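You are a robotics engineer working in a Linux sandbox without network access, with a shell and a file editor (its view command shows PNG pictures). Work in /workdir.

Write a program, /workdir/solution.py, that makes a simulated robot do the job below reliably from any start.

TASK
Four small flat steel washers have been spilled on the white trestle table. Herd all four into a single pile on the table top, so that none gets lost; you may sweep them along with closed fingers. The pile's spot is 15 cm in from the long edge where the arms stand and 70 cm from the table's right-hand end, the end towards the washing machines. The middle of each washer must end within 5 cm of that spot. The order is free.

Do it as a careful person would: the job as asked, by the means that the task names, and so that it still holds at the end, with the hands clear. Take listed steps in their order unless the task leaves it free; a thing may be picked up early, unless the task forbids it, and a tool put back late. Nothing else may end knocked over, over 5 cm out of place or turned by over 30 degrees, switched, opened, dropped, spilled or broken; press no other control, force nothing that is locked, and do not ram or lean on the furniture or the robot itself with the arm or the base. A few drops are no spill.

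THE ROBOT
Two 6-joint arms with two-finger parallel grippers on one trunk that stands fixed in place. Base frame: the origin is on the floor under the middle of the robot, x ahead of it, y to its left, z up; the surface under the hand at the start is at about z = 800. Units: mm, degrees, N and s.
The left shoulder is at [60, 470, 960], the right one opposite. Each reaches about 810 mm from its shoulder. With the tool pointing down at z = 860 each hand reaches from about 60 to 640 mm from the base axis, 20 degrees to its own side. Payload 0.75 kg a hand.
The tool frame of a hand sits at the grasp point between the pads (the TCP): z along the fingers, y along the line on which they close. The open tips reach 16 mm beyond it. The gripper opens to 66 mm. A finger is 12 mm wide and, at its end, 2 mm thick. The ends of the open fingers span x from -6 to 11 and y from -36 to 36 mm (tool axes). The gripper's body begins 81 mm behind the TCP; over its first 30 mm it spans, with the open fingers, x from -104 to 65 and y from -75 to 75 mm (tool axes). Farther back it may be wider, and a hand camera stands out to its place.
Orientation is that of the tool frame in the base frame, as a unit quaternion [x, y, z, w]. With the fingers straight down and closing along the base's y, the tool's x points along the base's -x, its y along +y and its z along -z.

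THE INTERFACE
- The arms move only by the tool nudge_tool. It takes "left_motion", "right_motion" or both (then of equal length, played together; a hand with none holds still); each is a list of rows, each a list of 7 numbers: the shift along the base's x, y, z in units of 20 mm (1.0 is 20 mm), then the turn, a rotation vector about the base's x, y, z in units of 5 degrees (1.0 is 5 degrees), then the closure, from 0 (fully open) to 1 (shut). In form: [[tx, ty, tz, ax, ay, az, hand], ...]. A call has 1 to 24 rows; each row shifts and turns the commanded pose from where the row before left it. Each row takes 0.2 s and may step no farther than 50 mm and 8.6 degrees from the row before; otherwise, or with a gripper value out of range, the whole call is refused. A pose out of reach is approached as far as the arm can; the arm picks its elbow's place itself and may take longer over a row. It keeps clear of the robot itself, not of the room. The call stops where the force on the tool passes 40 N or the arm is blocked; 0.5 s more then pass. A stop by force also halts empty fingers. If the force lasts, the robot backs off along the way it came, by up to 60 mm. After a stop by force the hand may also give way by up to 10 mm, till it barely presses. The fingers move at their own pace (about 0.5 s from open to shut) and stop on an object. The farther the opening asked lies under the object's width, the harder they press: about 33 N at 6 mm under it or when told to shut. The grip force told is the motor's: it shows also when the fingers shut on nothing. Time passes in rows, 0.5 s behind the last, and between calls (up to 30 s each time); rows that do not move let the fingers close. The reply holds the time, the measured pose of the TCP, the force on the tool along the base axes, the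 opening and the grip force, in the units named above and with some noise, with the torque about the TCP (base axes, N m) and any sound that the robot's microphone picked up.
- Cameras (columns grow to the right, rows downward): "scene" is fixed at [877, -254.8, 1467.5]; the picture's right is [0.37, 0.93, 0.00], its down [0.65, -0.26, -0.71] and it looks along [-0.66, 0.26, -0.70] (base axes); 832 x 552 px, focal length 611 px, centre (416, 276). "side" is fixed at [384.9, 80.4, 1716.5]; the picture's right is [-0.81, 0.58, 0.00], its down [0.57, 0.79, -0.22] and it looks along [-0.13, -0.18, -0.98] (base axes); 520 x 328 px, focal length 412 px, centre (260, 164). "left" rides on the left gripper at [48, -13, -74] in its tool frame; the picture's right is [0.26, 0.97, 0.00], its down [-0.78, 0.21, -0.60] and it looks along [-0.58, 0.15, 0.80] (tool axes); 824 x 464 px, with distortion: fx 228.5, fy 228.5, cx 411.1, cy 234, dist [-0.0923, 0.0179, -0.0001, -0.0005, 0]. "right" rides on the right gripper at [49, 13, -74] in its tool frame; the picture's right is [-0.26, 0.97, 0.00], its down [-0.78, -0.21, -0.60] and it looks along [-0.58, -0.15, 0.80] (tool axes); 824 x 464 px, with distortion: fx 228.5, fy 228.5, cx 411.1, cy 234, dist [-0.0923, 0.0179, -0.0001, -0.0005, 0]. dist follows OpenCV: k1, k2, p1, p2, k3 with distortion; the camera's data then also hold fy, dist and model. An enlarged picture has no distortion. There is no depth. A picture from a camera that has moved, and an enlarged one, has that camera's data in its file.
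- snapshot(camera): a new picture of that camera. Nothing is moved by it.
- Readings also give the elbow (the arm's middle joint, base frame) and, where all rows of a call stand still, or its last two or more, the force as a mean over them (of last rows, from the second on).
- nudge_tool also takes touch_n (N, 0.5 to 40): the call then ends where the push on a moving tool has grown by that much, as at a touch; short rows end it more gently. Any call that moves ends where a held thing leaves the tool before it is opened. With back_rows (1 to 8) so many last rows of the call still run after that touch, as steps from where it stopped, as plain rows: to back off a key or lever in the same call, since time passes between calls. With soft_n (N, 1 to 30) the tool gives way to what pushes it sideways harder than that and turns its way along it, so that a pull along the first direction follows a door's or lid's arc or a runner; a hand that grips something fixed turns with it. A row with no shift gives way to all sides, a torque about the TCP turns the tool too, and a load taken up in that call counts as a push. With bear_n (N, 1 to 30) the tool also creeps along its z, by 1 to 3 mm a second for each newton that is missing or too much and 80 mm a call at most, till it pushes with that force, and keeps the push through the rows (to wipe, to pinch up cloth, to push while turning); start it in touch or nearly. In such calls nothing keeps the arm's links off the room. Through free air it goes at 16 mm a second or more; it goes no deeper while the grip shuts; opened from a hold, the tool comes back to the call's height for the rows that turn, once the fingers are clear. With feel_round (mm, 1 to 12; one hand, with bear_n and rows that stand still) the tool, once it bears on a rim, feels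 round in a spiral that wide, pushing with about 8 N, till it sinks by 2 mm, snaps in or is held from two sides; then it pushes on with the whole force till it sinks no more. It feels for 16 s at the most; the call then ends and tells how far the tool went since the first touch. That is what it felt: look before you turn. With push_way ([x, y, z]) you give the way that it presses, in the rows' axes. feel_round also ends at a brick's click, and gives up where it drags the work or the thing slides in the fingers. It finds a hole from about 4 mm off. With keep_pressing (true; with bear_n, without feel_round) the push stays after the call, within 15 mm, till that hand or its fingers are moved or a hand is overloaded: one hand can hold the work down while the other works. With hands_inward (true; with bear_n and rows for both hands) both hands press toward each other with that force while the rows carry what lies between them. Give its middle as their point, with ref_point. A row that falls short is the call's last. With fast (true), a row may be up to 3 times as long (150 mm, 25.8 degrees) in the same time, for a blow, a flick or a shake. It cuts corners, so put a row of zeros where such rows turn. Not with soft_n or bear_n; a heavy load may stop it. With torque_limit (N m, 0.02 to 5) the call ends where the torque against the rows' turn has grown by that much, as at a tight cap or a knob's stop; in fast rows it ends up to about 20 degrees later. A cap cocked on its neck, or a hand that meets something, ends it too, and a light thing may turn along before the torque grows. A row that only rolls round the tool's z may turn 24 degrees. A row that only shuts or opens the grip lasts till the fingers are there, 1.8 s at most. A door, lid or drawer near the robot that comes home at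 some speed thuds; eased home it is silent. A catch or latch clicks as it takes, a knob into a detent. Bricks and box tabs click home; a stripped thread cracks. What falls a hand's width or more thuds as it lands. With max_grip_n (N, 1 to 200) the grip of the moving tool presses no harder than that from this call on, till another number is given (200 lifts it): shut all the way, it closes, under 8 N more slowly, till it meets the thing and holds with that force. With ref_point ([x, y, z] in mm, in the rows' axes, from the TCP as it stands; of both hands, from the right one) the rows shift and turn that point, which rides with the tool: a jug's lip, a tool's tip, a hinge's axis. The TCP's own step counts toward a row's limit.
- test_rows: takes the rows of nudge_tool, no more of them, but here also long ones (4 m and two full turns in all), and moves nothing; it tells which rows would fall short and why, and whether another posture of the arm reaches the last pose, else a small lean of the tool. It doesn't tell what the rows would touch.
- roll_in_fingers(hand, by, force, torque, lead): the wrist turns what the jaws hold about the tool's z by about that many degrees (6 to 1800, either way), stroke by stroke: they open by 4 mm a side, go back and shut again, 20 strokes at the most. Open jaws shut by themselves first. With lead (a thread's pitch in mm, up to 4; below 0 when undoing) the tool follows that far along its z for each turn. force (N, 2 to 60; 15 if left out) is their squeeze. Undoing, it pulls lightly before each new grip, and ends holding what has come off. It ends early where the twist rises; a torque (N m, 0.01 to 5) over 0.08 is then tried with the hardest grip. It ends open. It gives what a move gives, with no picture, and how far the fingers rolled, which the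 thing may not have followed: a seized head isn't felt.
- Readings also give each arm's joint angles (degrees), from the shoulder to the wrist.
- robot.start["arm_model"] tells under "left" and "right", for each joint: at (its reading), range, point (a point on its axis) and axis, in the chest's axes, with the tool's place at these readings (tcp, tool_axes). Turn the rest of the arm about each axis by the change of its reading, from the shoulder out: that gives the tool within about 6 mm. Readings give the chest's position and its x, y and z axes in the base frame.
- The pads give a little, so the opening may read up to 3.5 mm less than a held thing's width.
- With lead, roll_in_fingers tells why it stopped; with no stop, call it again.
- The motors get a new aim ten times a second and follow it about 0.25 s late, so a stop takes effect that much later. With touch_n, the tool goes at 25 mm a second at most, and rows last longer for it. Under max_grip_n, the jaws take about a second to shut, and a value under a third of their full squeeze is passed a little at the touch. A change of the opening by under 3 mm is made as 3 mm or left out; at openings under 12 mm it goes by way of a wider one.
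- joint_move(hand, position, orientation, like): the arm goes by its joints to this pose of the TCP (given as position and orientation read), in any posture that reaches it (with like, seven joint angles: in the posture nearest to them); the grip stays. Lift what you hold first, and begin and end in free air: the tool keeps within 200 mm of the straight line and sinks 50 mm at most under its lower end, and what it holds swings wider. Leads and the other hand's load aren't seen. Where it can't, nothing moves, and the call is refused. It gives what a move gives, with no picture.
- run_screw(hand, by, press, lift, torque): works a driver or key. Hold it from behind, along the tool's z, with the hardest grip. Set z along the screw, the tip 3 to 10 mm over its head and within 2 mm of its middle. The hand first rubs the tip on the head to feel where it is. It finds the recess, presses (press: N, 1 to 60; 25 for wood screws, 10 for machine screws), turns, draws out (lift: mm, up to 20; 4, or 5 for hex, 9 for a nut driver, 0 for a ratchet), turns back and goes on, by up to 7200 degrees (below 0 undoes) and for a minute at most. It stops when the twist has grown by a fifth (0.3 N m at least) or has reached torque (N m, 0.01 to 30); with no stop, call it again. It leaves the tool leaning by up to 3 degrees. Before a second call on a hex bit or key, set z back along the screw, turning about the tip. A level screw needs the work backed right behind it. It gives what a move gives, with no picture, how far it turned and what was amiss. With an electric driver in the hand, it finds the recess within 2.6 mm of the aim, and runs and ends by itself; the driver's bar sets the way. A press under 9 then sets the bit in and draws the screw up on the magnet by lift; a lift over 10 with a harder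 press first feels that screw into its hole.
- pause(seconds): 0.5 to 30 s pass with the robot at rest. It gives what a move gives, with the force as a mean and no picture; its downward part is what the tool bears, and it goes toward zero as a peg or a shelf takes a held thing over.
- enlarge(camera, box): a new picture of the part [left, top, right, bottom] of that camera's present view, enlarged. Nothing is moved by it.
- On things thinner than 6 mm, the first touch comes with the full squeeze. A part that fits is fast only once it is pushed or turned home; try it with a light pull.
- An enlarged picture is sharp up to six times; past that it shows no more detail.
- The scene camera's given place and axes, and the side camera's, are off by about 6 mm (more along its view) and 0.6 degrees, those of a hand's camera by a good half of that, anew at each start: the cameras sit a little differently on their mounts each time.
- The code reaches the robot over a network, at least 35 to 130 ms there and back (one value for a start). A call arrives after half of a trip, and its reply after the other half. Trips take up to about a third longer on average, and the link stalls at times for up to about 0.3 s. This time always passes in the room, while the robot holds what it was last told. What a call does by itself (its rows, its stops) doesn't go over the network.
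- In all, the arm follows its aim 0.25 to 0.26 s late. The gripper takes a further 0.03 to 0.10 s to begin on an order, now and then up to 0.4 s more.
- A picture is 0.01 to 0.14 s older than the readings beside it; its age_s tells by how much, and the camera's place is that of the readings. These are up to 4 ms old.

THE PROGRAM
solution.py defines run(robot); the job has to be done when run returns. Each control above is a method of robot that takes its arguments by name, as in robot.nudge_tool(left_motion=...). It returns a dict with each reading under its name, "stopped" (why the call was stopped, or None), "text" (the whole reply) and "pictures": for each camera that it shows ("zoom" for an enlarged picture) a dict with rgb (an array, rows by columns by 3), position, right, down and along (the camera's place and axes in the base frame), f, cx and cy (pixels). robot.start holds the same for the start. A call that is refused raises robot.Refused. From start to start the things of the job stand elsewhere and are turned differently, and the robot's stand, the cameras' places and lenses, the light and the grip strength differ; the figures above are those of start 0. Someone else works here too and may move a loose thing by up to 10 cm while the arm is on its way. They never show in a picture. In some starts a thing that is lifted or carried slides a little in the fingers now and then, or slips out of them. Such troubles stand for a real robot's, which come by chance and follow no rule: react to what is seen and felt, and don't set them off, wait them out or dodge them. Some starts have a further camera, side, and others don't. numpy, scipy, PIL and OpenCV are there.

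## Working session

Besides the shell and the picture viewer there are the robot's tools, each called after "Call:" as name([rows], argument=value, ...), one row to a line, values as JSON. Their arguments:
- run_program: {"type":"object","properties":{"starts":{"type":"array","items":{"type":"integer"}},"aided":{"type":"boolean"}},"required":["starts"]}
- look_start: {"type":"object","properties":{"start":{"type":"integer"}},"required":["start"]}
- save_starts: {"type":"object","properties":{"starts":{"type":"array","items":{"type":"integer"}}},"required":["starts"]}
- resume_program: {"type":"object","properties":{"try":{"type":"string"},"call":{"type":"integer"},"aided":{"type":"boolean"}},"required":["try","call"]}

Start 0 reads:
time_s: 0.0
left_position: [274.2, 95.6, 1064.4]
left_orientation: [0.001, 1.0, 0.005, -0.003]
left_ft_force: [-1.0, -0.5, -0.8]
left_moment: [0.04, 0.0, 0.0]
left_gripper_width: 65.9
left_gripper_force: 0.1
left_joint angles: [60.2, 15.0, 0.0, 69.3, 0.0, 96.4, 60.1]
left_elbow: [127.1, 353.0, 1233.9]
right_position: [317.6, -157.4, 1072.9]
right_orientation: [-0.001, 1.0, -0.003, -0.004]
right_ft_force: [-0.2, 0.3, 0.9]
right_moment: [-0.04, 0.03, 0.01]
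right_gripper_width: 65.9
right_gripper_force: 0.1
right_joint angles: [50.5, 9.6, 0.0, 75.3, 0.1, 95.7, 50.3]
right_elbow: [128.9, -386.1, 1246.0]
chest position: [-0.0, -0.0, 960.1]
chest axes: [[1.0, -0.0002, 0.0], [0.0002, 1.0, 0.0], [0.0, 0.0, 1.0]]
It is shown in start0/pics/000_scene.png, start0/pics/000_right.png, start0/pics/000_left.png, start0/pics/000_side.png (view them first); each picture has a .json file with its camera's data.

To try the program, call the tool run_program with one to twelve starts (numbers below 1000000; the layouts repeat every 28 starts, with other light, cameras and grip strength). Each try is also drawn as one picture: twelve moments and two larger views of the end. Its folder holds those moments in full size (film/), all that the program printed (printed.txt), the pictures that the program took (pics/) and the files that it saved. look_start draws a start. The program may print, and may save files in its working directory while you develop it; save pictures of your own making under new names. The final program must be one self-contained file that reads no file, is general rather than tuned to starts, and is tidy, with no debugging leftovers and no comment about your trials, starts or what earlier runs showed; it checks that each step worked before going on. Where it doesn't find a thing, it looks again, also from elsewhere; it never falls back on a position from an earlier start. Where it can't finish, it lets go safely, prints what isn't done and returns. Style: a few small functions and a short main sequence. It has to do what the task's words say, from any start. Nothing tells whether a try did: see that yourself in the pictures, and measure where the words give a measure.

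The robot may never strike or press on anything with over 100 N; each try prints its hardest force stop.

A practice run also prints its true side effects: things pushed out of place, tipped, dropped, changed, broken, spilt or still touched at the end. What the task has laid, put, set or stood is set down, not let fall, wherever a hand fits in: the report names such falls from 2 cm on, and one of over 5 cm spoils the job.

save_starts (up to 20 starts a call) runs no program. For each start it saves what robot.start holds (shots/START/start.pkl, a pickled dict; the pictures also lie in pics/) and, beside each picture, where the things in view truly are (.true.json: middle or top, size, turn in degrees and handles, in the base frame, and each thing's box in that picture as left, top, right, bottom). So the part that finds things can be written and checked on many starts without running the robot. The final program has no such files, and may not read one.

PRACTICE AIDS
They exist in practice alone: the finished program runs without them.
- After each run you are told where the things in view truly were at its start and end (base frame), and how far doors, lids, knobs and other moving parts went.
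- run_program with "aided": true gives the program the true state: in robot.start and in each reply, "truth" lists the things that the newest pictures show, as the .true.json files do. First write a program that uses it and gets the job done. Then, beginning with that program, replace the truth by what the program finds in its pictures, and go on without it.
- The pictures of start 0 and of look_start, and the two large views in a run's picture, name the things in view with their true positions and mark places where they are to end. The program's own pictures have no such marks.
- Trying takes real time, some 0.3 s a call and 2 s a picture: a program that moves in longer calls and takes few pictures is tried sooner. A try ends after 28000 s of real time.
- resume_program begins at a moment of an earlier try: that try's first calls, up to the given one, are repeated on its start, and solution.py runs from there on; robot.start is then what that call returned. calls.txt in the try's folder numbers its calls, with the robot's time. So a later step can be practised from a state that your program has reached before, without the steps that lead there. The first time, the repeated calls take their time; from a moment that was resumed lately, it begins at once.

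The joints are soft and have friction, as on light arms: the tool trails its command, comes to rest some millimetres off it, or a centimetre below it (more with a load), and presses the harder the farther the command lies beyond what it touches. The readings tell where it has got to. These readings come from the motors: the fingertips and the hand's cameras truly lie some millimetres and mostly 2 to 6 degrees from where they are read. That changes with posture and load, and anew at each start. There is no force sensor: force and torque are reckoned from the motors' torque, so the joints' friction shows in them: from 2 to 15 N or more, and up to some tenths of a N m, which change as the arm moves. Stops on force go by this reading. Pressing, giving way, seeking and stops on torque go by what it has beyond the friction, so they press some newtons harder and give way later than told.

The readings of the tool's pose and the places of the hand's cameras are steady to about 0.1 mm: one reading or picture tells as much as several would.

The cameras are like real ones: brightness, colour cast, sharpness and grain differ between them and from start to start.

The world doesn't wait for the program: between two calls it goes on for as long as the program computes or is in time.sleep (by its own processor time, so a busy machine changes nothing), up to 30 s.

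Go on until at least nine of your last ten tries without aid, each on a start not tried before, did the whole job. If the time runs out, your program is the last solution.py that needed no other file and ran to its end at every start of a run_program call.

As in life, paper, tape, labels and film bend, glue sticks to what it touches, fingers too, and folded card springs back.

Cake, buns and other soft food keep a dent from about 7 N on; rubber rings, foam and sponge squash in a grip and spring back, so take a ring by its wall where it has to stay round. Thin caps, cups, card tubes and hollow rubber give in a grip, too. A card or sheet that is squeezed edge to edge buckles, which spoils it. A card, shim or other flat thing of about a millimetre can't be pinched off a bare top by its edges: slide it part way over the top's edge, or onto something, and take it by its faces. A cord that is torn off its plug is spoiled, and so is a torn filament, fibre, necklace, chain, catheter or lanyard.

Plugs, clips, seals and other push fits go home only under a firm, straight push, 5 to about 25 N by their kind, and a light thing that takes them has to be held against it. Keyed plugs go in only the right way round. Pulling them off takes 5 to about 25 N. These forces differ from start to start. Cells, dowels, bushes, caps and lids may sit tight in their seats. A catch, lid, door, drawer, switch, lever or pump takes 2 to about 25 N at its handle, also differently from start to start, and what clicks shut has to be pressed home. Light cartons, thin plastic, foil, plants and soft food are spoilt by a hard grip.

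```bash
cd /workdir; ls -laR . | head -50; cat start0/pics/*.json; nproc; free -g; python3 -c "import cv2, scipy, numpy; print(cv2.__version__, scipy.__version__, numpy.__version__)"; pip list 2>/dev/null
```

```text
.:
total 16
drwxr-xr-x  4 agent agent 4096 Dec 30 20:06 .
drwxr-xr-x 22 root  root  4096 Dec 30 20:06 ..
drwxr-xr-x  2 agent agent 4096 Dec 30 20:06 pics
drwxr-xr-x  3 agent agent 4096 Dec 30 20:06 start0

./pics:
total 8
drwxr-xr-x 2 agent agent 4096 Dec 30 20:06 .
drwxr-xr-x 4 agent agent 4096 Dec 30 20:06 ..

./start0:
total 12
drwxr-xr-x 3 agent agent 4096 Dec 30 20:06 .
drwxr-xr-x 4 agent agent 4096 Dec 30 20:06 ..
drwxr-xr-x 2 agent agent 4096 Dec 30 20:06 pics

./start0/pics:
total 1916
drwxr-xr-x 2 agent agent   4096 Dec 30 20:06 .
drwxr-xr-x 3 agent agent   4096 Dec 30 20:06 ..
-rw-r--r-- 1 agent agent    274 Jan  1  1970 000_left.json
-rw-r--r-- 1 agent agent 461083 Jan  1  1970 000_left.png
-rw-r--r-- 1 agent agent    279 Jan  1  1970 000_right.json
-rw-r--r-- 1 agent agent 577073 Jan  1  1970 000_right.png
-rw-r--r-- 1 agent agent    196 Jan  1  1970 000_scene.json
-rw-r--r-- 1 agent agent 637631 Jan  1  1970 000_scene.png
-rw-r--r-- 1 agent agent    192 Jan  1  1970 000_side.json
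-rw-r--r-- 1 agent agent 255883 Jan  1  1970 000_side.png
{"position": [226.4, 81.8, 1137.3], "right": [-0.2546, 0.967, 0.0108], "down": [0.7795, 0.1985, 0.5941], "along": [0.5723, 0.1596, -0.8043], "f": 228.5, "cx": 411.1, "cy": 234.0, "fy": 228.5, "dist": [-0.0923, 0.0179, -0.0001, -0.0005, 0], "model": "radial", "age_s": 0.048}{"position": [270.3, -143.3, 1146.7], "right": [0.2545, 0.9671, -0.0095], "down": [0.7801, -0.1995, 0.5931], "along": [0.5716, -0.1583, -0.8051], "f": 228.5, "cx": 411.1, "cy": 234.0, "fy": 228.5, "dist": [-0.0923, 0.0179, -0.0001, -0.0005, 0], "model": "radial", "age_s": 0.038}{"position": [877.0, -254.8, 1467.5], "right": [0.3724, 0.9281, 0.0], "down": [0.6533, -0.2621, -0.7103], "along": [-0.6592, 0.2645, -0.7039], "f": 610.8, "cx": 416.0, "cy": 276.0, "age_s": 0.103}{"position": [384.9, 80.4, 1716.5], "right": [-0.811, 0.585, 0.0], "down": [0.5708, 0.7914, -0.2188], "along": [-0.128, -0.1774, -0.9758], "f": 412.4, "cx": 260.0, "cy": 164.0, "age_s": 0.087}2
               total        used        free      shared  buff/cache   available
Mem:               3           0           3           0           0           3
Swap:              0           0           0
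4.12.0 1.16.1 2.3.5
```

View /workdir/start0/pics/000_scene.png

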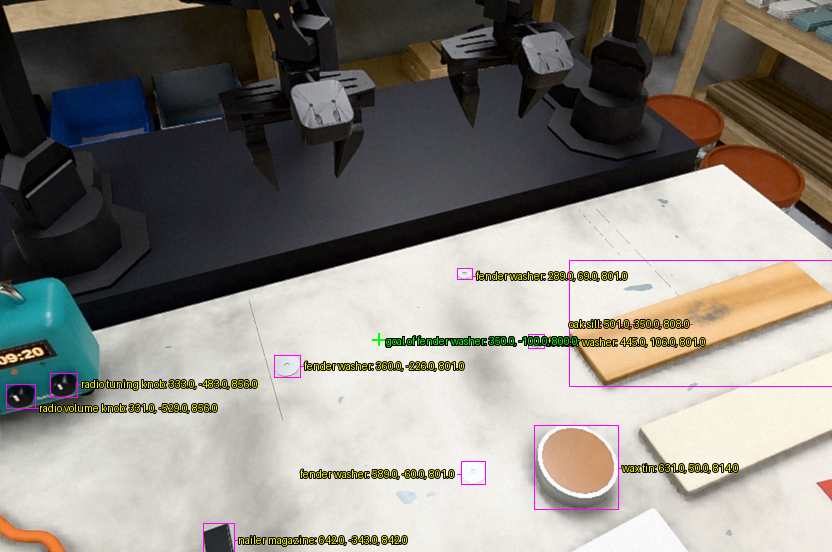

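View /workdir/start0/pics/000_right.png

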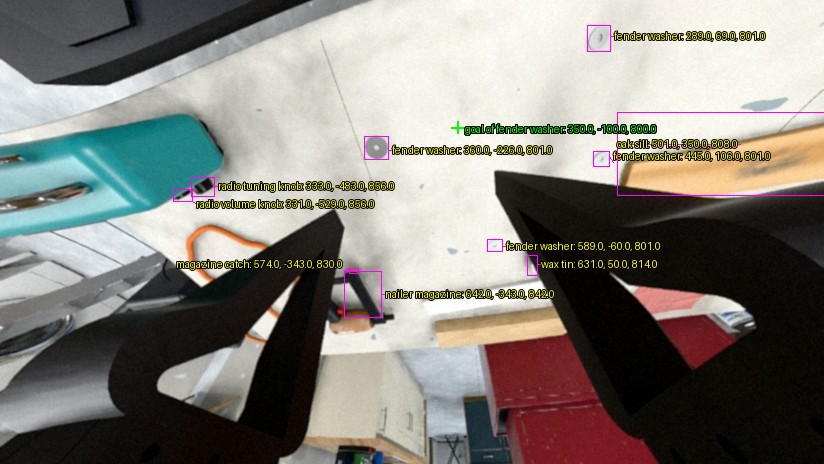

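View /workdir/start0/pics/000_left.png

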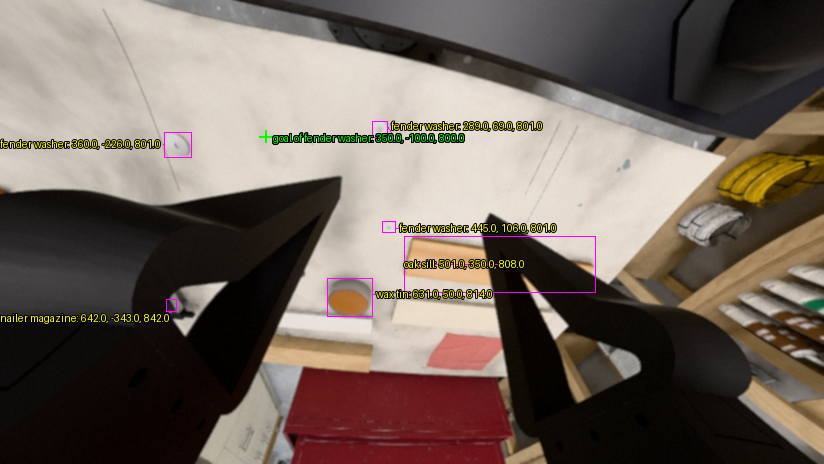

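View /workdir/start0/pics/000_side.png

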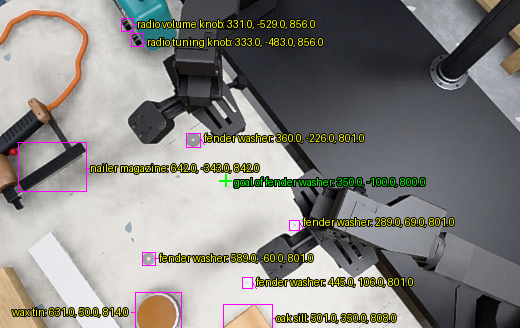

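Call:
save_starts(starts=[0,1,2,3,4,5,6,7,8,9,10,11,12,13,14,15,16,17,18,19])

```text
shots/0: start.pkl, pics/000_scene.true.json, pics/000_right.true.json, pics/000_left.true.json, pics/000_side.true.json
shots/1: start.pkl, pics/000_scene.true.json, pics/000_right.true.json, pics/000_left.true.json, pics/000_side.true.json
shots/2: start.pkl, pics/000_scene.true.json, pics/000_right.true.json, pics/000_left.true.json, pics/000_side.true.json
shots/3: start.pkl, pics/000_scene.true.json, pics/000_right.true.json, pics/000_left.true.json, pics/000_side.true.json
shots/4: start.pkl, pics/000_scene.true.json, pics/000_right.true.json, pics/000_left.true.json, pics/000_side.true.json
shots/5: start.pkl, pics/000_scene.true.json, pics/000_right.true.json, pics/000_left.true.json, pics/000_side.true.json
shots/6: start.pkl, pics/000_scene.true.json, pics/000_right.true.json, pics/000_left.true.json, pics/000_side.true.json
shots/7: start.pkl, pics/000_scene.true.json, pics/000_right.true.json, pics/000_left.true.json, pics/000_side.true.json
shots/8: start.pkl, pics/000_scene.true.json, pics/000_right.true.json, pics/000_left.true.json, pics/000_side.true.json
shots/9: start.pkl, pics/000_scene.true.json, pics/000_right.true.json, pics/000_left.true.json, pics/000_side.true.json
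shots/10: start.pkl, pics/000_scene.true.json, pics/000_right.true.json, pics/000_left.true.json, pics/000_side.true.json
shots/11: start.pkl, pics/000_scene.true.json, pics/000_right.true.json, pics/000_left.true.json, pics/000_side.true.json
shots/12: start.pkl, pics/000_scene.true.json, pics/000_right.true.json, pics/000_left.true.json, pics/000_side.true.json
shots/13: start.pkl, pics/000_scene.true.json, pics/000_right.true.json, pics/000_left.true.json, pics/000_side.true.json
shots/14: start.pkl, pics/000_scene.true.json, pics/000_right.true.json, pics/000_left.true.json, pics/000_side.true.json
shots/15: start.pkl, pics/000_scene.true.json, pics/000_right.true.json, pics/000_left.true.json, pics/000_side.true.json
shots/16: start.pkl, pics/000_scene.true.json, pics/000_right.true.json, pics/000_left.true.json, pics/000_side.true.json
shots/17: start.pkl, pics/000_scene.true.json, pics/000_right.true.json, pics/000_left.true.json, pics/000_side.true.json
shots/18: start.pkl, pics/000_scene.true.json, pics/000_right.true.json, pics/000_left.true.json, pics/000_side.true.json
shots/19: start.pkl, pics/000_scene.true.json, pics/000_right.true.json, pics/000_left.true.json, pics/000_side.true.json
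```

```bash
cd /workdir; ls shots/1 shots/1/pics; cat shots/0/pics/000_scene.true.json; echo; python3 -c "
import pickle
s=pickle.load(open('shots/0/start.pkl','rb'))
for k,v in s.items():
    if k=='pictures':
        for c,p in v.items(): print(c,{a:(b if a!='rgb' else (b.shape,b.dtype)) for a,b in p.items()})
    else: print(k,':',v)
"
```

```text
shots/1:
pics
start.pkl

shots/1/pics:
000_left.json
000_left.png
000_left.true.json
000_right.json
000_right.png
000_right.true.json
000_scene.json
000_scene.png
000_scene.true.json
000_side.json
000_side.png
000_side.true.json
{"time_s": 0.0, "things": [{"name": "fender washer", "centre": [289.0, 69.0, 801.0], "size": [22.0, 22.0, 2.0], "yaw": 135.0, "tilt": 0, "foot_top_z": [800.0, 802.0], "box": [457, 268, 472, 279]}, {"name": "trestle table", "top": [600.0, -75.0, 800.0], "size": [1390.0, 740.0], "yaw": -90.0}, {"name": "fender washer", "centre": [360.0, -226.0, 801.0], "size": [34.0, 34.0, 2.0], "yaw": -63.0, "tilt": 0, "foot_top_z": [800.0, 802.0], "box": [274, 355, 300, 377]}, {"name": "fender washer", "centre": [589.0, -60.0, 801.0], "size": [28.0, 28.0, 2.0], "yaw": -133.0, "tilt": 0, "foot_top_z": [800.0, 802.0], "box": [461, 461, 485, 484]}, {"name": "fender washer", "centre": [445.0, 106.0, 801.0], "size": [22.0, 22.0, 2.0], "yaw": -36.0, "tilt": 0, "foot_top_z": [800.0, 802.0], "box": [528, 334, 544, 348]}, {"name": "radio tuning knob", "centre": [333.0, -483.0, 856.0], "handles": [[334.0, -483.0, 856.0]], "moves": "turns", "axis": [-1.0, 0.04, 0.0], "pivot": [324.0, -482.0, 856.0], "now": 0.0, "shut_open": [0.0, 270.0], "box": [50, 373, 77, 397]}, {"name": "magazine catch", "centre": [574.0, -343.0, 830.0], "handles": [[569.0, -343.0, 830.0]], "moves": "slides", "axis": [1.0, 0.0, 0.0], "now": -0.0, "shut_open":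 [0.0, 4.0]}, {"name": "oak sill", "centre": [501.0, 350.0, 808.0], "size": [400.0, 90.0, 16.0], "yaw": -90.0, "tilt": 0, "foot_top_z": [800.0, 816.0], "box": [569, 260, 832, 386]}, {"name": "radio volume knob", "centre": [331.0, -529.0, 856.0], "handles": [[333.0, -530.0, 856.0]], "moves": "turns", "axis": [-1.0, 0.04, 0.0], "pivot": [323.0, -529.0, 856.0], "now": 0.0, "shut_open": [0.0, 270.0], "box": [6, 384, 35, 408]}, {"name": "nailer magazine", "centre": [642.0, -343.0, 842.0], "handles": [[585.0, -343.0, 844.0]], "moves": "slides", "axis": [-1.0, 0.0, 0.0], "now": 0.1, "shut_open": [0.0, 70.0], "box": [203, 523, 234, 552]}, {"name": "wax tin", "centre": [631.0, 50.0, 814.0], "size": [90.0, 90.0, 29.0], "yaw": -90.0, "tilt": 0, "foot_top_z": [800.0, 829.0], "box": [534, 425, 618, 509]}]}
stopped : None
text : time_s: 0.0
left_position: [274.2, 95.6, 1064.4]
left_orientation: [0.001, 1.0, 0.005, -0.003]
left_ft_force: [-1.0, -0.5, -0.8]
left_moment: [0.04, 0.0, 0.0]
left_gripper_width: 65.9
left_gripper_force: 0.1
left_joint angles: [60.2, 15.0, 0.0, 69.3, 0.0, 96.4, 60.1]
left_elbow: [127.1, 353.0, 1233.9]
right_position: [317.6, -157.4, 1072.9]
right_orientation: [-0.001, 1.0, -0.003, -0.004]
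right_ft_force: [-0.2, 0.3, 0.9]
right_moment: [-0.04, 0.03, 0.01]
right_gripper_width: 65.9
right_gripper_force: 0.1
right_joint angles: [50.5, 9.6, 0.0, 75.3, 0.1, 95.7, 50.3]
right_elbow: [128.9, -386.1, 1246.0]
chest position: [-0.0, -0.0, 960.1]
chest axes: [[1.0, -0.0002, 0.0], [0.0002, 1.0, 0.0], [0.0, 0.0, 1.0]]
time_s : 0.0
left_position : [274.2, 95.6, 1064.4]
left_orientation : [0.001, 1.0, 0.005, -0.003]
left_ft_force : [-1.0, -0.5, -0.8]
left_moment : [0.04, 0.0, 0.0]
left_gripper_width : 65.9
left_gripper_force : 0.1
left_joint angles : [60.2, 15.0, 0.0, 69.3, 0.0, 96.4, 60.1]
left_elbow : [127.1, 353.0, 1233.9]
right_position : [317.6, -157.4, 1072.9]
right_orientation : [-0.001, 1.0, -0.003, -0.004]
right_ft_force : [-0.2, 0.3, 0.9]
right_moment : [-0.04, 0.03, 0.01]
right_gripper_width : 65.9
right_gripper_force : 0.1
right_joint angles : [50.5, 9.6, 0.0, 75.3, 0.1, 95.7, 50.3]
right_elbow : [128.9, -386.1, 1246.0]
chest position : [-0.0, -0.0, 960.1]
chest axes : [[1.0, -0.0002, 0.0], [0.0002, 1.0, 0.0], [0.0, 0.0, 1.0]]
scene {'position': array([ 877. , -254.8, 1467.5]), 'right': array([0.3724, 0.9281, 0.    ]), 'down': array([ 0.6533, -0.2621, -0.7103]), 'along': array([-0.6592,  0.2645, -0.7039]), 'f': 610.8, 'cx': 416.0, 'cy': 276.0, 'age_s': 0.103, 'rgb': ((552, 832, 3), dtype('uint8'))}
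right {'position': array([ 270.3, -143.3, 1146.7]), 'right': array([ 0.2545,  0.9671, -0.0095]), 'down': array([ 0.7801, -0.1995,  0.5931]), 'along': array([ 0.5716, -0.1583, -0.8051]), 'f': 228.5, 'cx': 411.1, 'cy': 234.0, 'fy': 228.5, 'dist': array([-0.0923,  0.0179, -0.0001, -0.0005,  0.    ]), 'model': 'radial', 'age_s': 0.038, 'rgb': ((464, 824, 3), dtype('uint8'))}
left {'position': array([ 226.4,   81.8, 1137.3]), 'right': array([-0.2546,  0.967 ,  0.0108]), 'down': array([0.7795, 0.1985, 0.5941]), 'along': array([ 0.5723,  0.1596, -0.8043]), 'f': 228.5, 'cx': 411.1, 'cy': 234.0, 'fy': 228.5, 'dist': array([-0.0923,  0.0179, -0.0001, -0.0005,  0.    ]), 'model': 'radial', 'age_s': 0.048, 'rgb': ((464, 824, 3), dtype('uint8'))}
side {'position': array([ 384.9,   80.4, 1716.5]), 'right': array([-0.811,  0.585,  0.   ]), 'down': array([ 0.5708,  0.7914, -0.2188]), 'along': array([-0.128 , -0.1774, -0.9758]), 'f': 412.4, 'cx': 260.0, 'cy': 164.0, 'age_s': 0.087, 'rgb': ((328, 520, 3), dtype('uint8'))}
arm_model : {'left': {'at': [60.24, 14.98, 0.0, 69.34, 0.02, 96.37, 60.14], 'range': [[-175.0, 175.0], [-104.0, 70.0], [0.0, 0.0], [2.0, 178.0], [-175.0, 175.0], [-105.0, 126.0], [-175.0, 175.0]], 'point': [[60.0, 470.0, -48.0], [60.0, 470.0, 0.0], [60.0, 470.0, 0.0], [127.0, 352.7, 274.4], [225.8, 180.0, 294.2], [275.2, 93.6, 304.1], [274.5, 94.7, 199.4]], 'axis': [[0.0, 0.0, -1.0], [0.8681, 0.4963, 0.0], [0.0, 0.0, 0.0], [0.8681, 0.4963, 0.0], [-0.4939, 0.8639, -0.0991], [0.8682, 0.4963, -0.0004], [0.0063, -0.0102, 0.9999]], 'slides': [False, False, False, False, False, False, False], 'tcp': [274.0, 95.6, 104.4], 'tool_axes': [[-1.0, 0.001, 0.0055], [0.001, 0.9999, 0.0102], [-0.0055, 0.0102, -0.9999]]}, 'right': {'at': [50.49, 9.57, 0.0, 75.31, 0.05, 95.72, 50.34], 'range':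 [[-175.0, 175.0], [-104.0, 70.0], [0.0, 0.0], [2.0, 178.0], [-175.0, 175.0], [-105.0, 126.0], [-175.0, 175.0]], 'point': [[60.0, -470.0, -48.1], [60.0, -470.0, 0.0], [60.0, -470.0, 0.0], [129.1, -386.2, 285.9], [255.8, -232.5, 303.8], [319.2, -155.7, 312.7], [318.4, -156.5, 208.0]], 'axis': [[0.0, 0.0, 1.0], [-0.7715, 0.6362, 0.0], [0.0, 0.0, 0.0], [-0.7715, 0.6362, 0.0], [0.6337, 0.7684, 0.0892], [-0.7716, 0.6362, 0.0009], [-0.0074, -0.0075, -0.9999]], 'slides': [False, False, False, False, False, False, False], 'tcp': [317.8, -157.2, 113.0], 'tool_axes': [[-1.0, -0.0018, 0.0066], [-0.0019, 1.0, -0.0075], [-0.0066, -0.0075, -1.0]]}}
```

```bash
cd /workdir; cat > /tmp/a.py <<'E'
import pickle,json,glob,numpy as np
for i in range(20):
    s=pickle.load(open(f'shots/{i}/start.pkl','rb'))
    T={}
    for f in glob.glob(f'shots/{i}/pics/*.true.json'):
        j=json.load(open(f))
        j=j if isinstance(j,list) else j.get('things',j)
        for t in j:
            T[json.dumps({k:v for k,v in t.items() if k!='box'})]=t
    print(i,s['left_position'],s['right_position'],s['pictures']['scene']['position'],s['pictures']['scene']['f'],s['chest position'] if 'chest position' in s else '')
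    for k in sorted(T): print('   ',k)
    if i==3: break
E
python3 /tmp/a.py
```

```text
0 [274.2, 95.6, 1064.4] [317.6, -157.4, 1072.9] [ 877.  -254.8 1467.5] 610.8 [-0.0, -0.0, 960.1]
    {"name": "fender washer", "centre": [289.0, 69.0, 801.0], "size": [22.0, 22.0, 2.0], "yaw": 135.0, "tilt": 0, "foot_top_z": [800.0, 802.0]}
    {"name": "fender washer", "centre": [360.0, -226.0, 801.0], "size": [34.0, 34.0, 2.0], "yaw": -63.0, "tilt": 0, "foot_top_z": [800.0, 802.0]}
    {"name": "fender washer", "centre": [445.0, 106.0, 801.0], "size": [22.0, 22.0, 2.0], "yaw": -36.0, "tilt": 0, "foot_top_z": [800.0, 802.0]}
    {"name": "fender washer", "centre": [589.0, -60.0, 801.0], "size": [28.0, 28.0, 2.0], "yaw": -133.0, "tilt": 0, "foot_top_z": [800.0, 802.0]}
    {"name": "magazine catch", "centre": [574.0, -343.0, 830.0], "handles": [[569.0, -343.0, 830.0]], "moves": "slides", "axis": [1.0, 0.0, 0.0], "now": -0.0, "shut_open": [0.0, 4.0]}
    {"name": "nailer magazine", "centre": [642.0, -343.0, 842.0], "handles": [[585.0, -343.0, 844.0]], "moves": "slides", "axis": [-1.0, 0.0, 0.0], "now": 0.1, "shut_open": [0.0, 70.0]}
    {"name": "oak sill", "centre": [501.0, 350.0, 808.0], "size": [400.0, 90.0, 16.0], "yaw": -90.0, "tilt": 0, "foot_top_z": [800.0, 816.0]}
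    {"name": "radio tuning knob", "centre": [333.0, -483.0, 856.0], "handles": [[334.0, -483.0, 856.0]], "moves": "turns", "axis": [-1.0, 0.04, 0.0], "pivot": [324.0, -482.0, 856.0], "now": 0.0, "shut_open": [0.0, 270.0]}
    {"name": "radio volume knob", "centre": [331.0, -529.0, 856.0], "handles": [[333.0, -530.0, 856.0]], "moves": "turns", "axis": [-1.0, 0.04, 0.0], "pivot": [323.0, -529.0, 856.0], "now": 0.0, "shut_open": [0.0, 270.0]}
    {"name": "trestle table", "top": [600.0, -75.0, 800.0], "size": [1390.0, 740.0], "yaw": -90.0}
    {"name": "wax tin", "centre": [631.0, 50.0, 814.0], "size": [90.0, 90.0, 29.0], "yaw": -90.0, "tilt": 0, "foot_top_z": [800.0, 829.0]}
1 [370.5, 194.7, 1031.2] [331.8, -122.3, 982.0] [1015.5 -612.5 1539. ] 758.3 [-0.1, -0.0, 960.1]
    {"name": "door casing piece", "centre": [681.0, -12.0, 807.0], "size": [340.0, 60.0, 14.0], "yaw": -86.0, "tilt": 0, "foot_top_z": [800.0, 814.0]}
    {"name": "fender washer", "centre": [236.0, -157.0, 801.0], "size": [34.0, 34.0, 2.0], "yaw": -162.0, "tilt": 0, "foot_top_z": [800.0, 802.0]}
    {"name": "fender washer", "centre": [268.0, 32.0, 801.0], "size": [22.0, 22.0, 2.0], "yaw": 86.0, "tilt": 0, "foot_top_z": [800.0, 802.0]}
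    {"name": "fender washer", "centre": [314.0, 137.0, 801.0], "size": [22.0, 22.0, 2.0], "yaw": -171.0, "tilt": 0, "foot_top_z": [800.0, 802.0]}
    {"name": "fender washer", "centre": [533.0, 13.0, 801.0], "size": [28.0, 28.0, 2.0], "yaw": 106.0, "tilt": 0, "foot_top_z": [800.0, 802.0]}
    {"name": "magazine catch", "centre": [574.0, -293.0, 830.0], "handles": [[569.0, -293.0, 830.0]], "moves": "slides", "axis": [1.0, 0.0, 0.0], "now": -0.0, "shut_open": [0.0, 4.0]}
    {"name": "nailer magazine", "centre": [642.0, -293.0, 842.0], "handles": [[585.0, -293.0, 844.0]], "moves": "slides", "axis": [-1.0, 0.0, 0.0], "now": 0.1, "shut_open": [0.0, 70.0]}
    {"name": "oak sill", "centre": [436.0, 400.0, 808.0], "size": [400.0, 90.0, 16.0], "yaw": -90.0, "tilt": 0, "foot_top_z": [800.0, 816.0]}
    {"name": "primed baseboard", "centre": [596.0, 400.0, 808.0], "size": [400.0, 90.0, 16.0], "yaw": -90.0, "tilt": 0, "foot_top_z": [800.0, 816.0]}
    {"name": "radio tuning knob", "centre": [333.0, -433.0, 856.0], "handles": [[334.0, -433.0, 856.0]], "moves": "turns", "axis": [-1.0, 0.03, 0.0], "pivot": [324.0, -432.0, 856.0], "now": 0.0, "shut_open": [0.0, 270.0]}
    {"name": "radio volume knob", "centre": [331.0, -479.0, 856.0], "handles": [[333.0, -479.0, 856.0]], "moves": "turns", "axis": [-1.0, 0.03, 0.0], "pivot": [323.0, -479.0, 856.0], "now": 0.0, "shut_open": [0.0, 270.0]}
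    {"name": "radio", "centre": [278.0, -530.0, 896.0], "size": [260.0, 86.0, 192.0], "yaw": 88.0, "tilt": 0, "foot_top_z": [800.0, 992.0], "handles": [[278.0, -530.0, 984.0]]}
    {"name": "trestle table", "top": [600.0, -25.0, 800.0], "size": [1390.0, 740.0], "yaw": -90.0}
    {"name": "wax tin", "centre": [566.0, 100.0, 814.0], "size": [90.0, 90.0, 29.0], "yaw": -90.0, "tilt": 0, "foot_top_z": [800.0, 829.0]}
2 [404.7, 237.8, 988.6] [337.8, -104.9, 986.3] [ 815.4 -344.  1343.4] 758.3 [-0.1, 0.1, 960.0]
    {"name": "door casing piece", "centre": [742.0, 38.0, 807.0], "size": [340.0, 60.0, 14.0], "yaw": -86.0, "tilt": 0, "foot_top_z": [800.0, 814.0]}
    {"name": "fender washer", "centre": [304.0, 151.0, 801.0], "size": [22.0, 22.0, 2.0], "yaw": -112.0, "tilt": 0, "foot_top_z": [800.0, 802.0]}
    {"name": "fender washer", "centre": [348.0, -108.0, 801.0], "size": [34.0, 34.0, 2.0], "yaw": -57.0, "tilt": 0, "foot_top_z": [800.0, 802.0]}
    {"name": "fender washer", "centre": [431.0, 171.0, 801.0], "size": [22.0, 22.0, 2.0], "yaw": -46.0, "tilt": 0, "foot_top_z": [800.0, 802.0]}
    {"name": "fender washer", "centre": [547.0, 114.0, 801.0], "size": [28.0, 28.0, 2.0], "yaw": -73.0, "tilt": 0, "foot_top_z": [800.0, 802.0]}
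    {"name": "magazine catch", "centre": [574.0, -243.0, 830.0], "handles": [[569.0, -243.0, 830.0]], "moves": "slides", "axis": [1.0, 0.0, 0.0], "now": -0.0, "shut_open": [0.0, 4.0]}
    {"name": "nailer magazine", "centre": [642.0, -243.0, 842.0], "handles": [[585.0, -243.0, 844.0]], "moves": "slides", "axis": [-1.0, 0.0, 0.0], "now": 0.1, "shut_open": [0.0, 70.0]}
    {"name": "oak sill", "centre": [497.0, 450.0, 808.0], "size": [400.0, 90.0, 16.0], "yaw": -90.0, "tilt": 0, "foot_top_z": [800.0, 816.0]}
    {"name": "primed baseboard", "centre": [657.0, 450.0, 808.0], "size": [400.0, 90.0, 16.0], "yaw": -90.0, "tilt": 0, "foot_top_z": [800.0, 816.0]}
    {"name": "radio tuning knob", "centre": [333.0, -383.0, 856.0], "handles": [[334.0, -383.0, 856.0]], "moves": "turns", "axis": [-1.0, 0.03, 0.0], "pivot": [324.0, -382.0, 856.0], "now": 0.0, "shut_open": [0.0, 270.0]}
    {"name": "radio volume knob", "centre": [331.0, -429.0, 856.0], "handles": [[333.0, -429.0, 856.0]], "moves": "turns", "axis": [-1.0, 0.03, 0.0], "pivot": [323.0, -429.0, 856.0], "now": 0.0, "shut_open": [0.0, 270.0]}
    {"name": "radio", "centre": [278.0, -480.0, 896.0], "size": [260.0, 86.0, 192.0], "yaw": 88.0, "tilt": 0, "foot_top_z": [800.0, 992.0], "handles": [[278.0, -480.0, 984.0]]}
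    {"name": "trestle table", "top": [600.0, 25.0, 800.0], "size": [1390.0, 740.0], "yaw": -90.0}
    {"name": "wax tin", "centre": [627.0, 150.0, 814.0], "size": [90.0, 90.0, 29.0], "yaw": -90.0, "tilt": 0, "foot_top_z": [800.0, 829.0]}
3 [340.8, 96.9, 1044.4] [322.9, -145.8, 1028.9] [ -90.6  460.3 1485. ] 756.8 [0.1, -0.0, 960.0]
    {"name": "door casing piece", "centre": [672.0, -62.0, 807.0], "size": [340.0, 60.0, 14.0], "yaw": -86.0, "tilt": 0, "foot_top_z": [800.0, 814.0]}
    {"name": "fender washer", "centre": [238.0, 41.0, 801.0], "size": [22.0, 22.0, 2.0], "yaw": 136.0, "tilt": 0, "foot_top_z": [800.0, 802.0]}
    {"name": "fender washer", "centre": [249.0, -141.0, 801.0], "size": [34.0, 34.0, 2.0], "yaw": -94.0, "tilt": 0, "foot_top_z": [800.0, 802.0]}
    {"name": "fender washer", "centre": [282.0, 184.0, 801.0], "size": [22.0, 22.0, 2.0], "yaw": -78.0, "tilt": 0, "foot_top_z": [800.0, 802.0]}
    {"name": "fender washer", "centre": [478.0, -99.0, 801.0], "size": [28.0, 28.0, 2.0], "yaw": -58.0, "tilt": 0, "foot_top_z": [800.0, 802.0]}
    {"name": "magazine catch", "centre": [574.0, -343.0, 830.0], "handles": [[569.0, -343.0, 830.0]], "moves": "slides", "axis": [1.0, 0.0, 0.0], "now": -0.0, "shut_open": [0.0, 4.0]}
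    {"name": "nailer magazine", "centre": [642.0, -343.0, 842.0], "handles": [[585.0, -343.0, 844.0]], "moves": "slides", "axis": [-1.0, 0.0, 0.0], "now": 0.1, "shut_open": [0.0, 70.0]}
    {"name": "oak sill", "centre": [427.0, 350.0, 808.0], "size": [400.0, 90.0, 16.0], "yaw": -90.0, "tilt": 0, "foot_top_z": [800.0, 816.0]}
    {"name": "primed baseboard", "centre": [587.0, 350.0, 808.0], "size": [400.0, 90.0, 16.0], "yaw": -90.0, "tilt": 0, "foot_top_z": [800.0, 816.0]}
    {"name": "radio tuning knob", "centre": [333.0, -483.0, 856.0], "handles": [[334.0, -483.0, 856.0]], "moves": "turns", "axis": [-1.0, 0.04, 0.0], "pivot": [324.0, -482.0, 856.0], "now": 0.0, "shut_open": [0.0, 270.0]}
    {"name": "radio volume knob", "centre": [331.0, -529.0, 856.0], "handles": [[333.0, -530.0, 856.0]], "moves": "turns", "axis": [-1.0, 0.04, 0.0], "pivot": [323.0, -529.0, 856.0], "now": 0.0, "shut_open": [0.0, 270.0]}
    {"name": "trestle table", "top": [600.0, -75.0, 800.0], "size": [1390.0, 740.0], "yaw": -90.0}
    {"name": "wax tin", "centre": [557.0, 50.0, 814.0], "size": [90.0, 90.0, 29.0], "yaw": -90.0, "tilt": 0, "foot_top_z": [800.0, 829.0]}
```

```bash
cd /workdir; mkdir -p dev; cat > dev/common.py <<'E'
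import pickle,json,glob,numpy as np,os
def load(i):
    s=pickle.load(open(f'/workdir/shots/{i}/start.pkl','rb'))
    T={}
    for f in glob.glob(f'/workdir/shots/{i}/pics/*.true.json'):
        for t in json.load(open(f))['things']:
            t={k:v for k,v in t.items() if k!='box'}
            T[json.dumps(t)]=t
    return s,list(T.values())
E
cat > /tmp/a.py <<'E'
import sys; sys.path.insert(0,'/workdir/dev')
from common import *
for i in range(20):
    s,T=load(i)
    tb=[t for t in T if 'table' in t['name']]
    print(i,[ (t['top'],t['size'],t['yaw']) for t in tb], list(s['pictures']), s['pictures']['scene']['position'],s['pictures']['scene']['f'], s['pictures']['scene']['rgb'].shape, s['pictures']['left']['rgb'].shape,s['pictures']['left']['f'])
    print('    W',[(t['centre'][:2],t['size'][0]) for t in T if 'washer' in t['name']])
    print('    O',[(t['name'],t['centre'][:2]) for t in T if 'washer' not in t['name'] and 'centre' in t and 'knob' not in t['name'] and 'catch' not in t['name']])
E
python3 /tmp/a.py
python3 - <<'E'
from PIL import Image
import glob
for cam,(w,h) in dict(scene=(520,345)).items():
  for k in range(2):
    im=Image.new('RGB',(w*3,h*4))
    for j in range(12):
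        i=k*12+j
        if i<20: im.paste(Image.open(f'/workdir/shots/{i}/pics/000_{cam}.png').resize((w,h)),((j%3)*w,(j//3)*h))
    im.save(f'/workdir/dev/m_{cam}{k}.png')
E
```

```text
0 [([600.0, -75.0, 800.0], [1390.0, 740.0], -90.0)] ['scene', 'right', 'left', 'side'] [ 877.  -254.8 1467.5] 610.8 (552, 832, 3) (464, 824, 3) 228.5
    W [([289.0, 69.0], 22.0), ([360.0, -226.0], 34.0), ([589.0, -60.0], 28.0), ([445.0, 106.0], 22.0)]
    O [('oak sill', [501.0, 350.0]), ('nailer magazine', [642.0, -343.0]), ('wax tin', [631.0, 50.0])]
1 [([600.0, -25.0, 800.0], [1390.0, 740.0], -90.0)] ['scene', 'right', 'left', 'side'] [1015.5 -612.5 1539. ] 758.3 (552, 832, 3) (464, 824, 3) 228.5
    W [([268.0, 32.0], 22.0), ([236.0, -157.0], 34.0), ([533.0, 13.0], 28.0), ([314.0, 137.0], 22.0)]
    O [('wax tin', [566.0, 100.0]), ('oak sill', [436.0, 400.0]), ('primed baseboard', [596.0, 400.0]), ('nailer magazine', [642.0, -293.0]), ('door casing piece', [681.0, -12.0]), ('radio', [278.0, -530.0])]
2 [([600.0, 25.0, 800.0], [1390.0, 740.0], -90.0)] ['scene', 'right', 'left', 'side'] [ 815.4 -344.  1343.4] 758.3 (552, 832, 3) (464, 824, 3) 228.5
    W [([304.0, 151.0], 22.0), ([348.0, -108.0], 34.0), ([547.0, 114.0], 28.0), ([431.0, 171.0], 22.0)]
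    O [('wax tin', [627.0, 150.0]), ('oak sill', [497.0, 450.0]), ('nailer magazine', [642.0, -243.0]), ('primed baseboard', [657.0, 450.0]), ('radio', [278.0, -480.0]), ('door casing piece', [742.0, 38.0])]
3 [([600.0, -75.0, 800.0], [1390.0, 740.0], -90.0)] ['scene', 'right', 'left', 'side'] [ -90.6  460.3 1485. ] 756.8 (552, 832, 3) (464, 824, 3) 228.5
    W [([238.0, 41.0], 22.0), ([249.0, -141.0], 34.0), ([478.0, -99.0], 28.0), ([282.0, 184.0], 22.0)]
    O [('wax tin', [557.0, 50.0]), ('oak sill', [427.0, 350.0]), ('nailer magazine', [642.0, -343.0]), ('primed baseboard', [587.0, 350.0]), ('door casing piece', [672.0, -62.0])]
4 [([600.0, -25.0, 800.0], [1390.0, 740.0], -90.0)] ['scene', 'right', 'left', 'side'] [ 643.8 -386.4 1514.5] 667.8 (552, 832, 3) (464, 824, 3) 228.5
    W [([234.0, 70.0], 22.0), ([277.0, -305.0], 34.0), ([439.0, -40.0], 28.0), ([414.0, 113.0], 22.0)]
    O [('wax tin', [553.0, 100.0]), ('nailer magazine', [642.0, -293.0]), ('radio', [278.0, -530.0]), ('oak sill', [423.0, 400.0]), ('door casing piece', [668.0, -12.0]), ('brad nailer', [680.0, -365.0]), ('nailer trigger', [700.0, -378.0]), ('nailer nose', [750.0, -269.0])]
5 [([600.0, 25.0, 800.0], [1390.0, 740.0], -90.0)] ['scene', 'right', 'left', 'side'] [ 715.2 -107.4 1492.7] 615.4 (552, 832, 3) (464, 824, 3) 228.5
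    W [([223.0, 130.0], 22.0), ([289.0, -134.0], 34.0), ([463.0, 30.0], 28.0), ([359.0, 181.0], 22.0)]
    O [('wax tin', [549.0, 150.0]), ('oak sill', [419.0, 450.0]), ('radio', [278.0, -480.0])]
6 [([600.0, 25.0, 800.0], [1390.0, 740.0], -90.0)] ['scene', 'right', 'left', 'side'] [ -80.7 -458.3 1380.8] 758.3 (552, 832, 3) (464, 824, 3) 228.5
    W [([265.0, 110.0], 22.0), ([311.0, -142.0], 34.0), ([449.0, 19.0], 28.0), ([427.0, 152.0], 22.0)]
    O [('wax tin', [536.0, 150.0]), ('oak sill', [406.0, 450.0]), ('primed baseboard', [566.0, 450.0]), ('door casing piece', [651.0, 38.0]), ('nailer magazine', [642.0, -243.0]), ('radio', [278.0, -480.0])]
7 [([600.0, -25.0, 800.0], [1390.0, 740.0], -90.0)] ['scene', 'right', 'left', 'side'] [ 714.1 -245.  1570.7] 734.1 (552, 832, 3) (464, 824, 3) 228.5
    W [([260.0, 124.0], 22.0), ([305.0, -249.0], 34.0), ([503.0, 102.0], 28.0), ([393.0, 248.0], 22.0)]
    O [('wax tin', [600.0, 142.0]), ('nailer magazine', [642.0, -293.0]), ('oak sill', [470.0, 442.0]), ('radio', [278.0, -530.0]), ('door casing piece', [715.0, 30.0])]
8 [([600.0, 25.0, 800.0], [1390.0, 740.0], -90.0)] ['scene', 'right', 'left', 'side'] [  52.8  454.5 1567.8] 745.6 (552, 832, 3) (464, 824, 3) 228.5
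    W [([297.0, 196.0], 22.0), ([278.0, -169.0], 34.0), ([389.0, 112.0], 28.0), ([329.0, 211.0], 22.0)]
    O [('oak sill', [387.0, 450.0]), ('wax tin', [517.0, 150.0]), ('primed baseboard', [547.0, 450.0]), ('door casing piece', [632.0, 38.0])]
9 [([600.0, -75.0, 800.0], [1390.0, 740.0], -90.0)] ['scene', 'right', 'left', 'side'] [ 683.4   77.9 1480. ] 694.6 (552, 832, 3) (464, 824, 3) 228.5
    W [([318.0, 67.0], 22.0), ([278.0, -271.0], 34.0), ([386.0, -17.0], 28.0), ([351.0, 111.0], 22.0)]
    O [('wax tin', [558.0, 50.0]), ('oak sill', [428.0, 350.0]), ('primed baseboard', [588.0, 350.0]), ('nailer magazine', [642.0, -343.0])]
10 [([600.0, 25.0, 800.0], [1390.0, 740.0], -90.0)] ['scene', 'right', 'left', 'side'] [ 859.9 -299.7 1780.3] 758.3 (552, 832, 3) (464, 824, 3) 228.5
    W [([375.0, 130.0], 22.0), ([392.0, -96.0], 34.0), ([456.0, 93.0], 28.0), ([428.0, 219.0], 22.0)]
    O [('oak sill', [514.0, 450.0]), ('wax tin', [644.0, 150.0]), ('nailer magazine', [642.0, -243.0]), ('radio', [278.0, -480.0]), ('primed baseboard', [674.0, 450.0])]
11 [([600.0, -25.0, 800.0], [1390.0, 740.0], -90.0)] ['scene', 'right', 'left', 'side'] [ 724.   418.2 1363.1] 692.2 (552, 832, 3) (464, 824, 3) 228.5
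    W [([276.0, 43.0], 22.0), ([270.0, -349.0], 34.0), ([503.0, 23.0], 28.0), ([377.0, 162.0], 22.0)]
    O [('nailer magazine', [642.0, -293.0]), ('radio', [278.0, -530.0]), ('wax tin', [600.0, 55.0]), ('oak sill', [470.0, 355.0]), ('brad nailer', [680.0, -365.0]), ('nailer trigger', [700.0, -378.0]), ('nailer nose', [750.0, -269.0]), ('primed baseboard', [630.0, 355.0])]
12 [([600.0, -25.0, 800.0], [1390.0, 740.0], -90.0)] ['scene', 'right', 'left', 'side'] [ -76.  -362.3 1445.8] 758.3 (552, 832, 3) (464, 824, 3) 228.5
    W [([251.0, 75.0], 22.0), ([254.0, -43.0], 34.0), ([426.0, 29.0], 28.0), ([291.0, 99.0], 22.0)]
    O [('wax tin', [524.0, 100.0]), ('oak sill', [394.0, 400.0]), ('primed baseboard', [554.0, 400.0]), ('door casing piece', [639.0, -12.0]), ('nailer magazine', [642.0, -293.0])]
13 [([600.0, -25.0, 800.0], [1390.0, 740.0], -90.0)] ['scene', 'right', 'left', 'side'] [ 799.5  217.3 1423.6] 680.8 (552, 832, 3) (464, 824, 3) 228.5
    W [([297.0, 67.0], 22.0), ([249.0, -64.0], 34.0), ([475.0, 13.0], 28.0), ([353.0, 190.0], 22.0)]
    O [('oak sill', [443.0, 400.0]), ('wax tin', [573.0, 100.0]), ('primed baseboard', [603.0, 400.0]), ('nailer magazine', [642.0, -293.0]), ('door casing piece', [688.0, -12.0]), ('radio', [278.0, -530.0])]
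14 [([600.0, -25.0, 800.0], [1390.0, 740.0], -90.0)] ['scene', 'right', 'left', 'side'] [1102.1  198.5 1708.4] 758.3 (552, 832, 3) (464, 824, 3) 228.5
    W [([335.0, 80.0], 22.0), ([304.0, -322.0], 34.0), ([477.0, -55.0], 28.0), ([430.0, 224.0], 22.0)]
    O [('nailer magazine', [642.0, -293.0]), ('radio', [278.0, -530.0]), ('brad nailer', [680.0, -365.0]), ('nailer trigger', [700.0, -378.0]), ('nailer nose', [750.0, -269.0])]
15 [([600.0, -25.0, 800.0], [1390.0, 740.0], -90.0)] ['scene', 'right', 'left', 'side'] [ 835.9 -376.7 1396.8] 758.3 (552, 832, 3) (464, 824, 3) 228.5
    W [([269.0, 28.0], 22.0), ([305.0, -362.0], 34.0), ([465.0, 6.0], 28.0), ([335.0, 138.0], 22.0)]
    O [('nailer magazine', [642.0, -293.0]), ('radio', [278.0, -530.0]), ('wax tin', [600.0, 55.0]), ('brad nailer', [680.0, -365.0]), ('nailer trigger', [700.0, -378.0]), ('oak sill', [470.0, 355.0]), ('nailer nose', [750.0, -269.0]), ('door casing piece', [715.0, -57.0])]
16 [([650.0, 25.0, 800.0], [1390.0, 740.0], -90.0)] ['scene', 'right', 'left', 'side'] [-154.2  436.9 1381. ] 758.3 (552, 832, 3) (464, 824, 3) 228.5
    W [([324.0, 139.0], 22.0), ([335.0, -136.0], 34.0), ([528.0, 23.0], 28.0), ([467.0, 202.0], 22.0)]
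    O [('wax tin', [599.0, 150.0]), ('radio', [328.0, -480.0]), ('oak sill', [469.0, 450.0]), ('nailer magazine', [692.0, -243.0])]
17 [([600.0, -25.0, 800.0], [1390.0, 740.0], -90.0)] ['scene', 'right', 'left', 'side'] [-112.9  324.2 1547. ] 758.3 (552, 832, 3) (464, 824, 3) 228.5
    W [([236.0, 76.0], 22.0), ([363.0, -227.0], 34.0), ([487.0, 13.0], 28.0), ([470.0, 165.0], 22.0)]
    O [('wax tin', [637.0, 100.0]), ('oak sill', [507.0, 400.0]), ('nailer magazine', [642.0, -293.0]), ('radio', [278.0, -530.0]), ('primed baseboard', [667.0, 400.0]), ('door casing piece', [752.0, -12.0]), ('brad nailer', [680.0, -365.0]), ('nailer trigger', [700.0, -378.0])]
18 [([600.0, -25.0, 800.0], [1390.0, 740.0], -90.0)] ['scene', 'right', 'left', 'side'] [ 880.2 -303.7 1766.6] 758.3 (552, 832, 3) (464, 824, 3) 228.5
    W [([295.0, 83.0], 22.0), ([254.0, -216.0], 34.0), ([393.0, 62.0], 28.0), ([360.0, 151.0], 22.0)]
    O [('wax tin', [543.0, 100.0]), ('oak sill', [413.0, 400.0]), ('primed baseboard', [573.0, 400.0]), ('door casing piece', [658.0, -12.0])]
19 [([600.0, -25.0, 800.0], [1390.0, 740.0], -90.0)] ['scene', 'right', 'left', 'side'] [ 869.9   91.7 1318.8] 727.8 (552, 832, 3) (464, 824, 3) 228.5
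    W [([272.0, 41.0], 22.0), ([250.0, -108.0], 34.0), ([441.0, -10.0], 28.0), ([347.0, 191.0], 22.0)]
    O [('wax tin', [600.0, 70.0]), ('oak sill', [470.0, 370.0]), ('nailer magazine', [642.0, -293.0]), ('radio', [278.0, -530.0]), ('door casing piece', [715.0, -42.0]), ('primed baseboard', [630.0, 370.0])]
```

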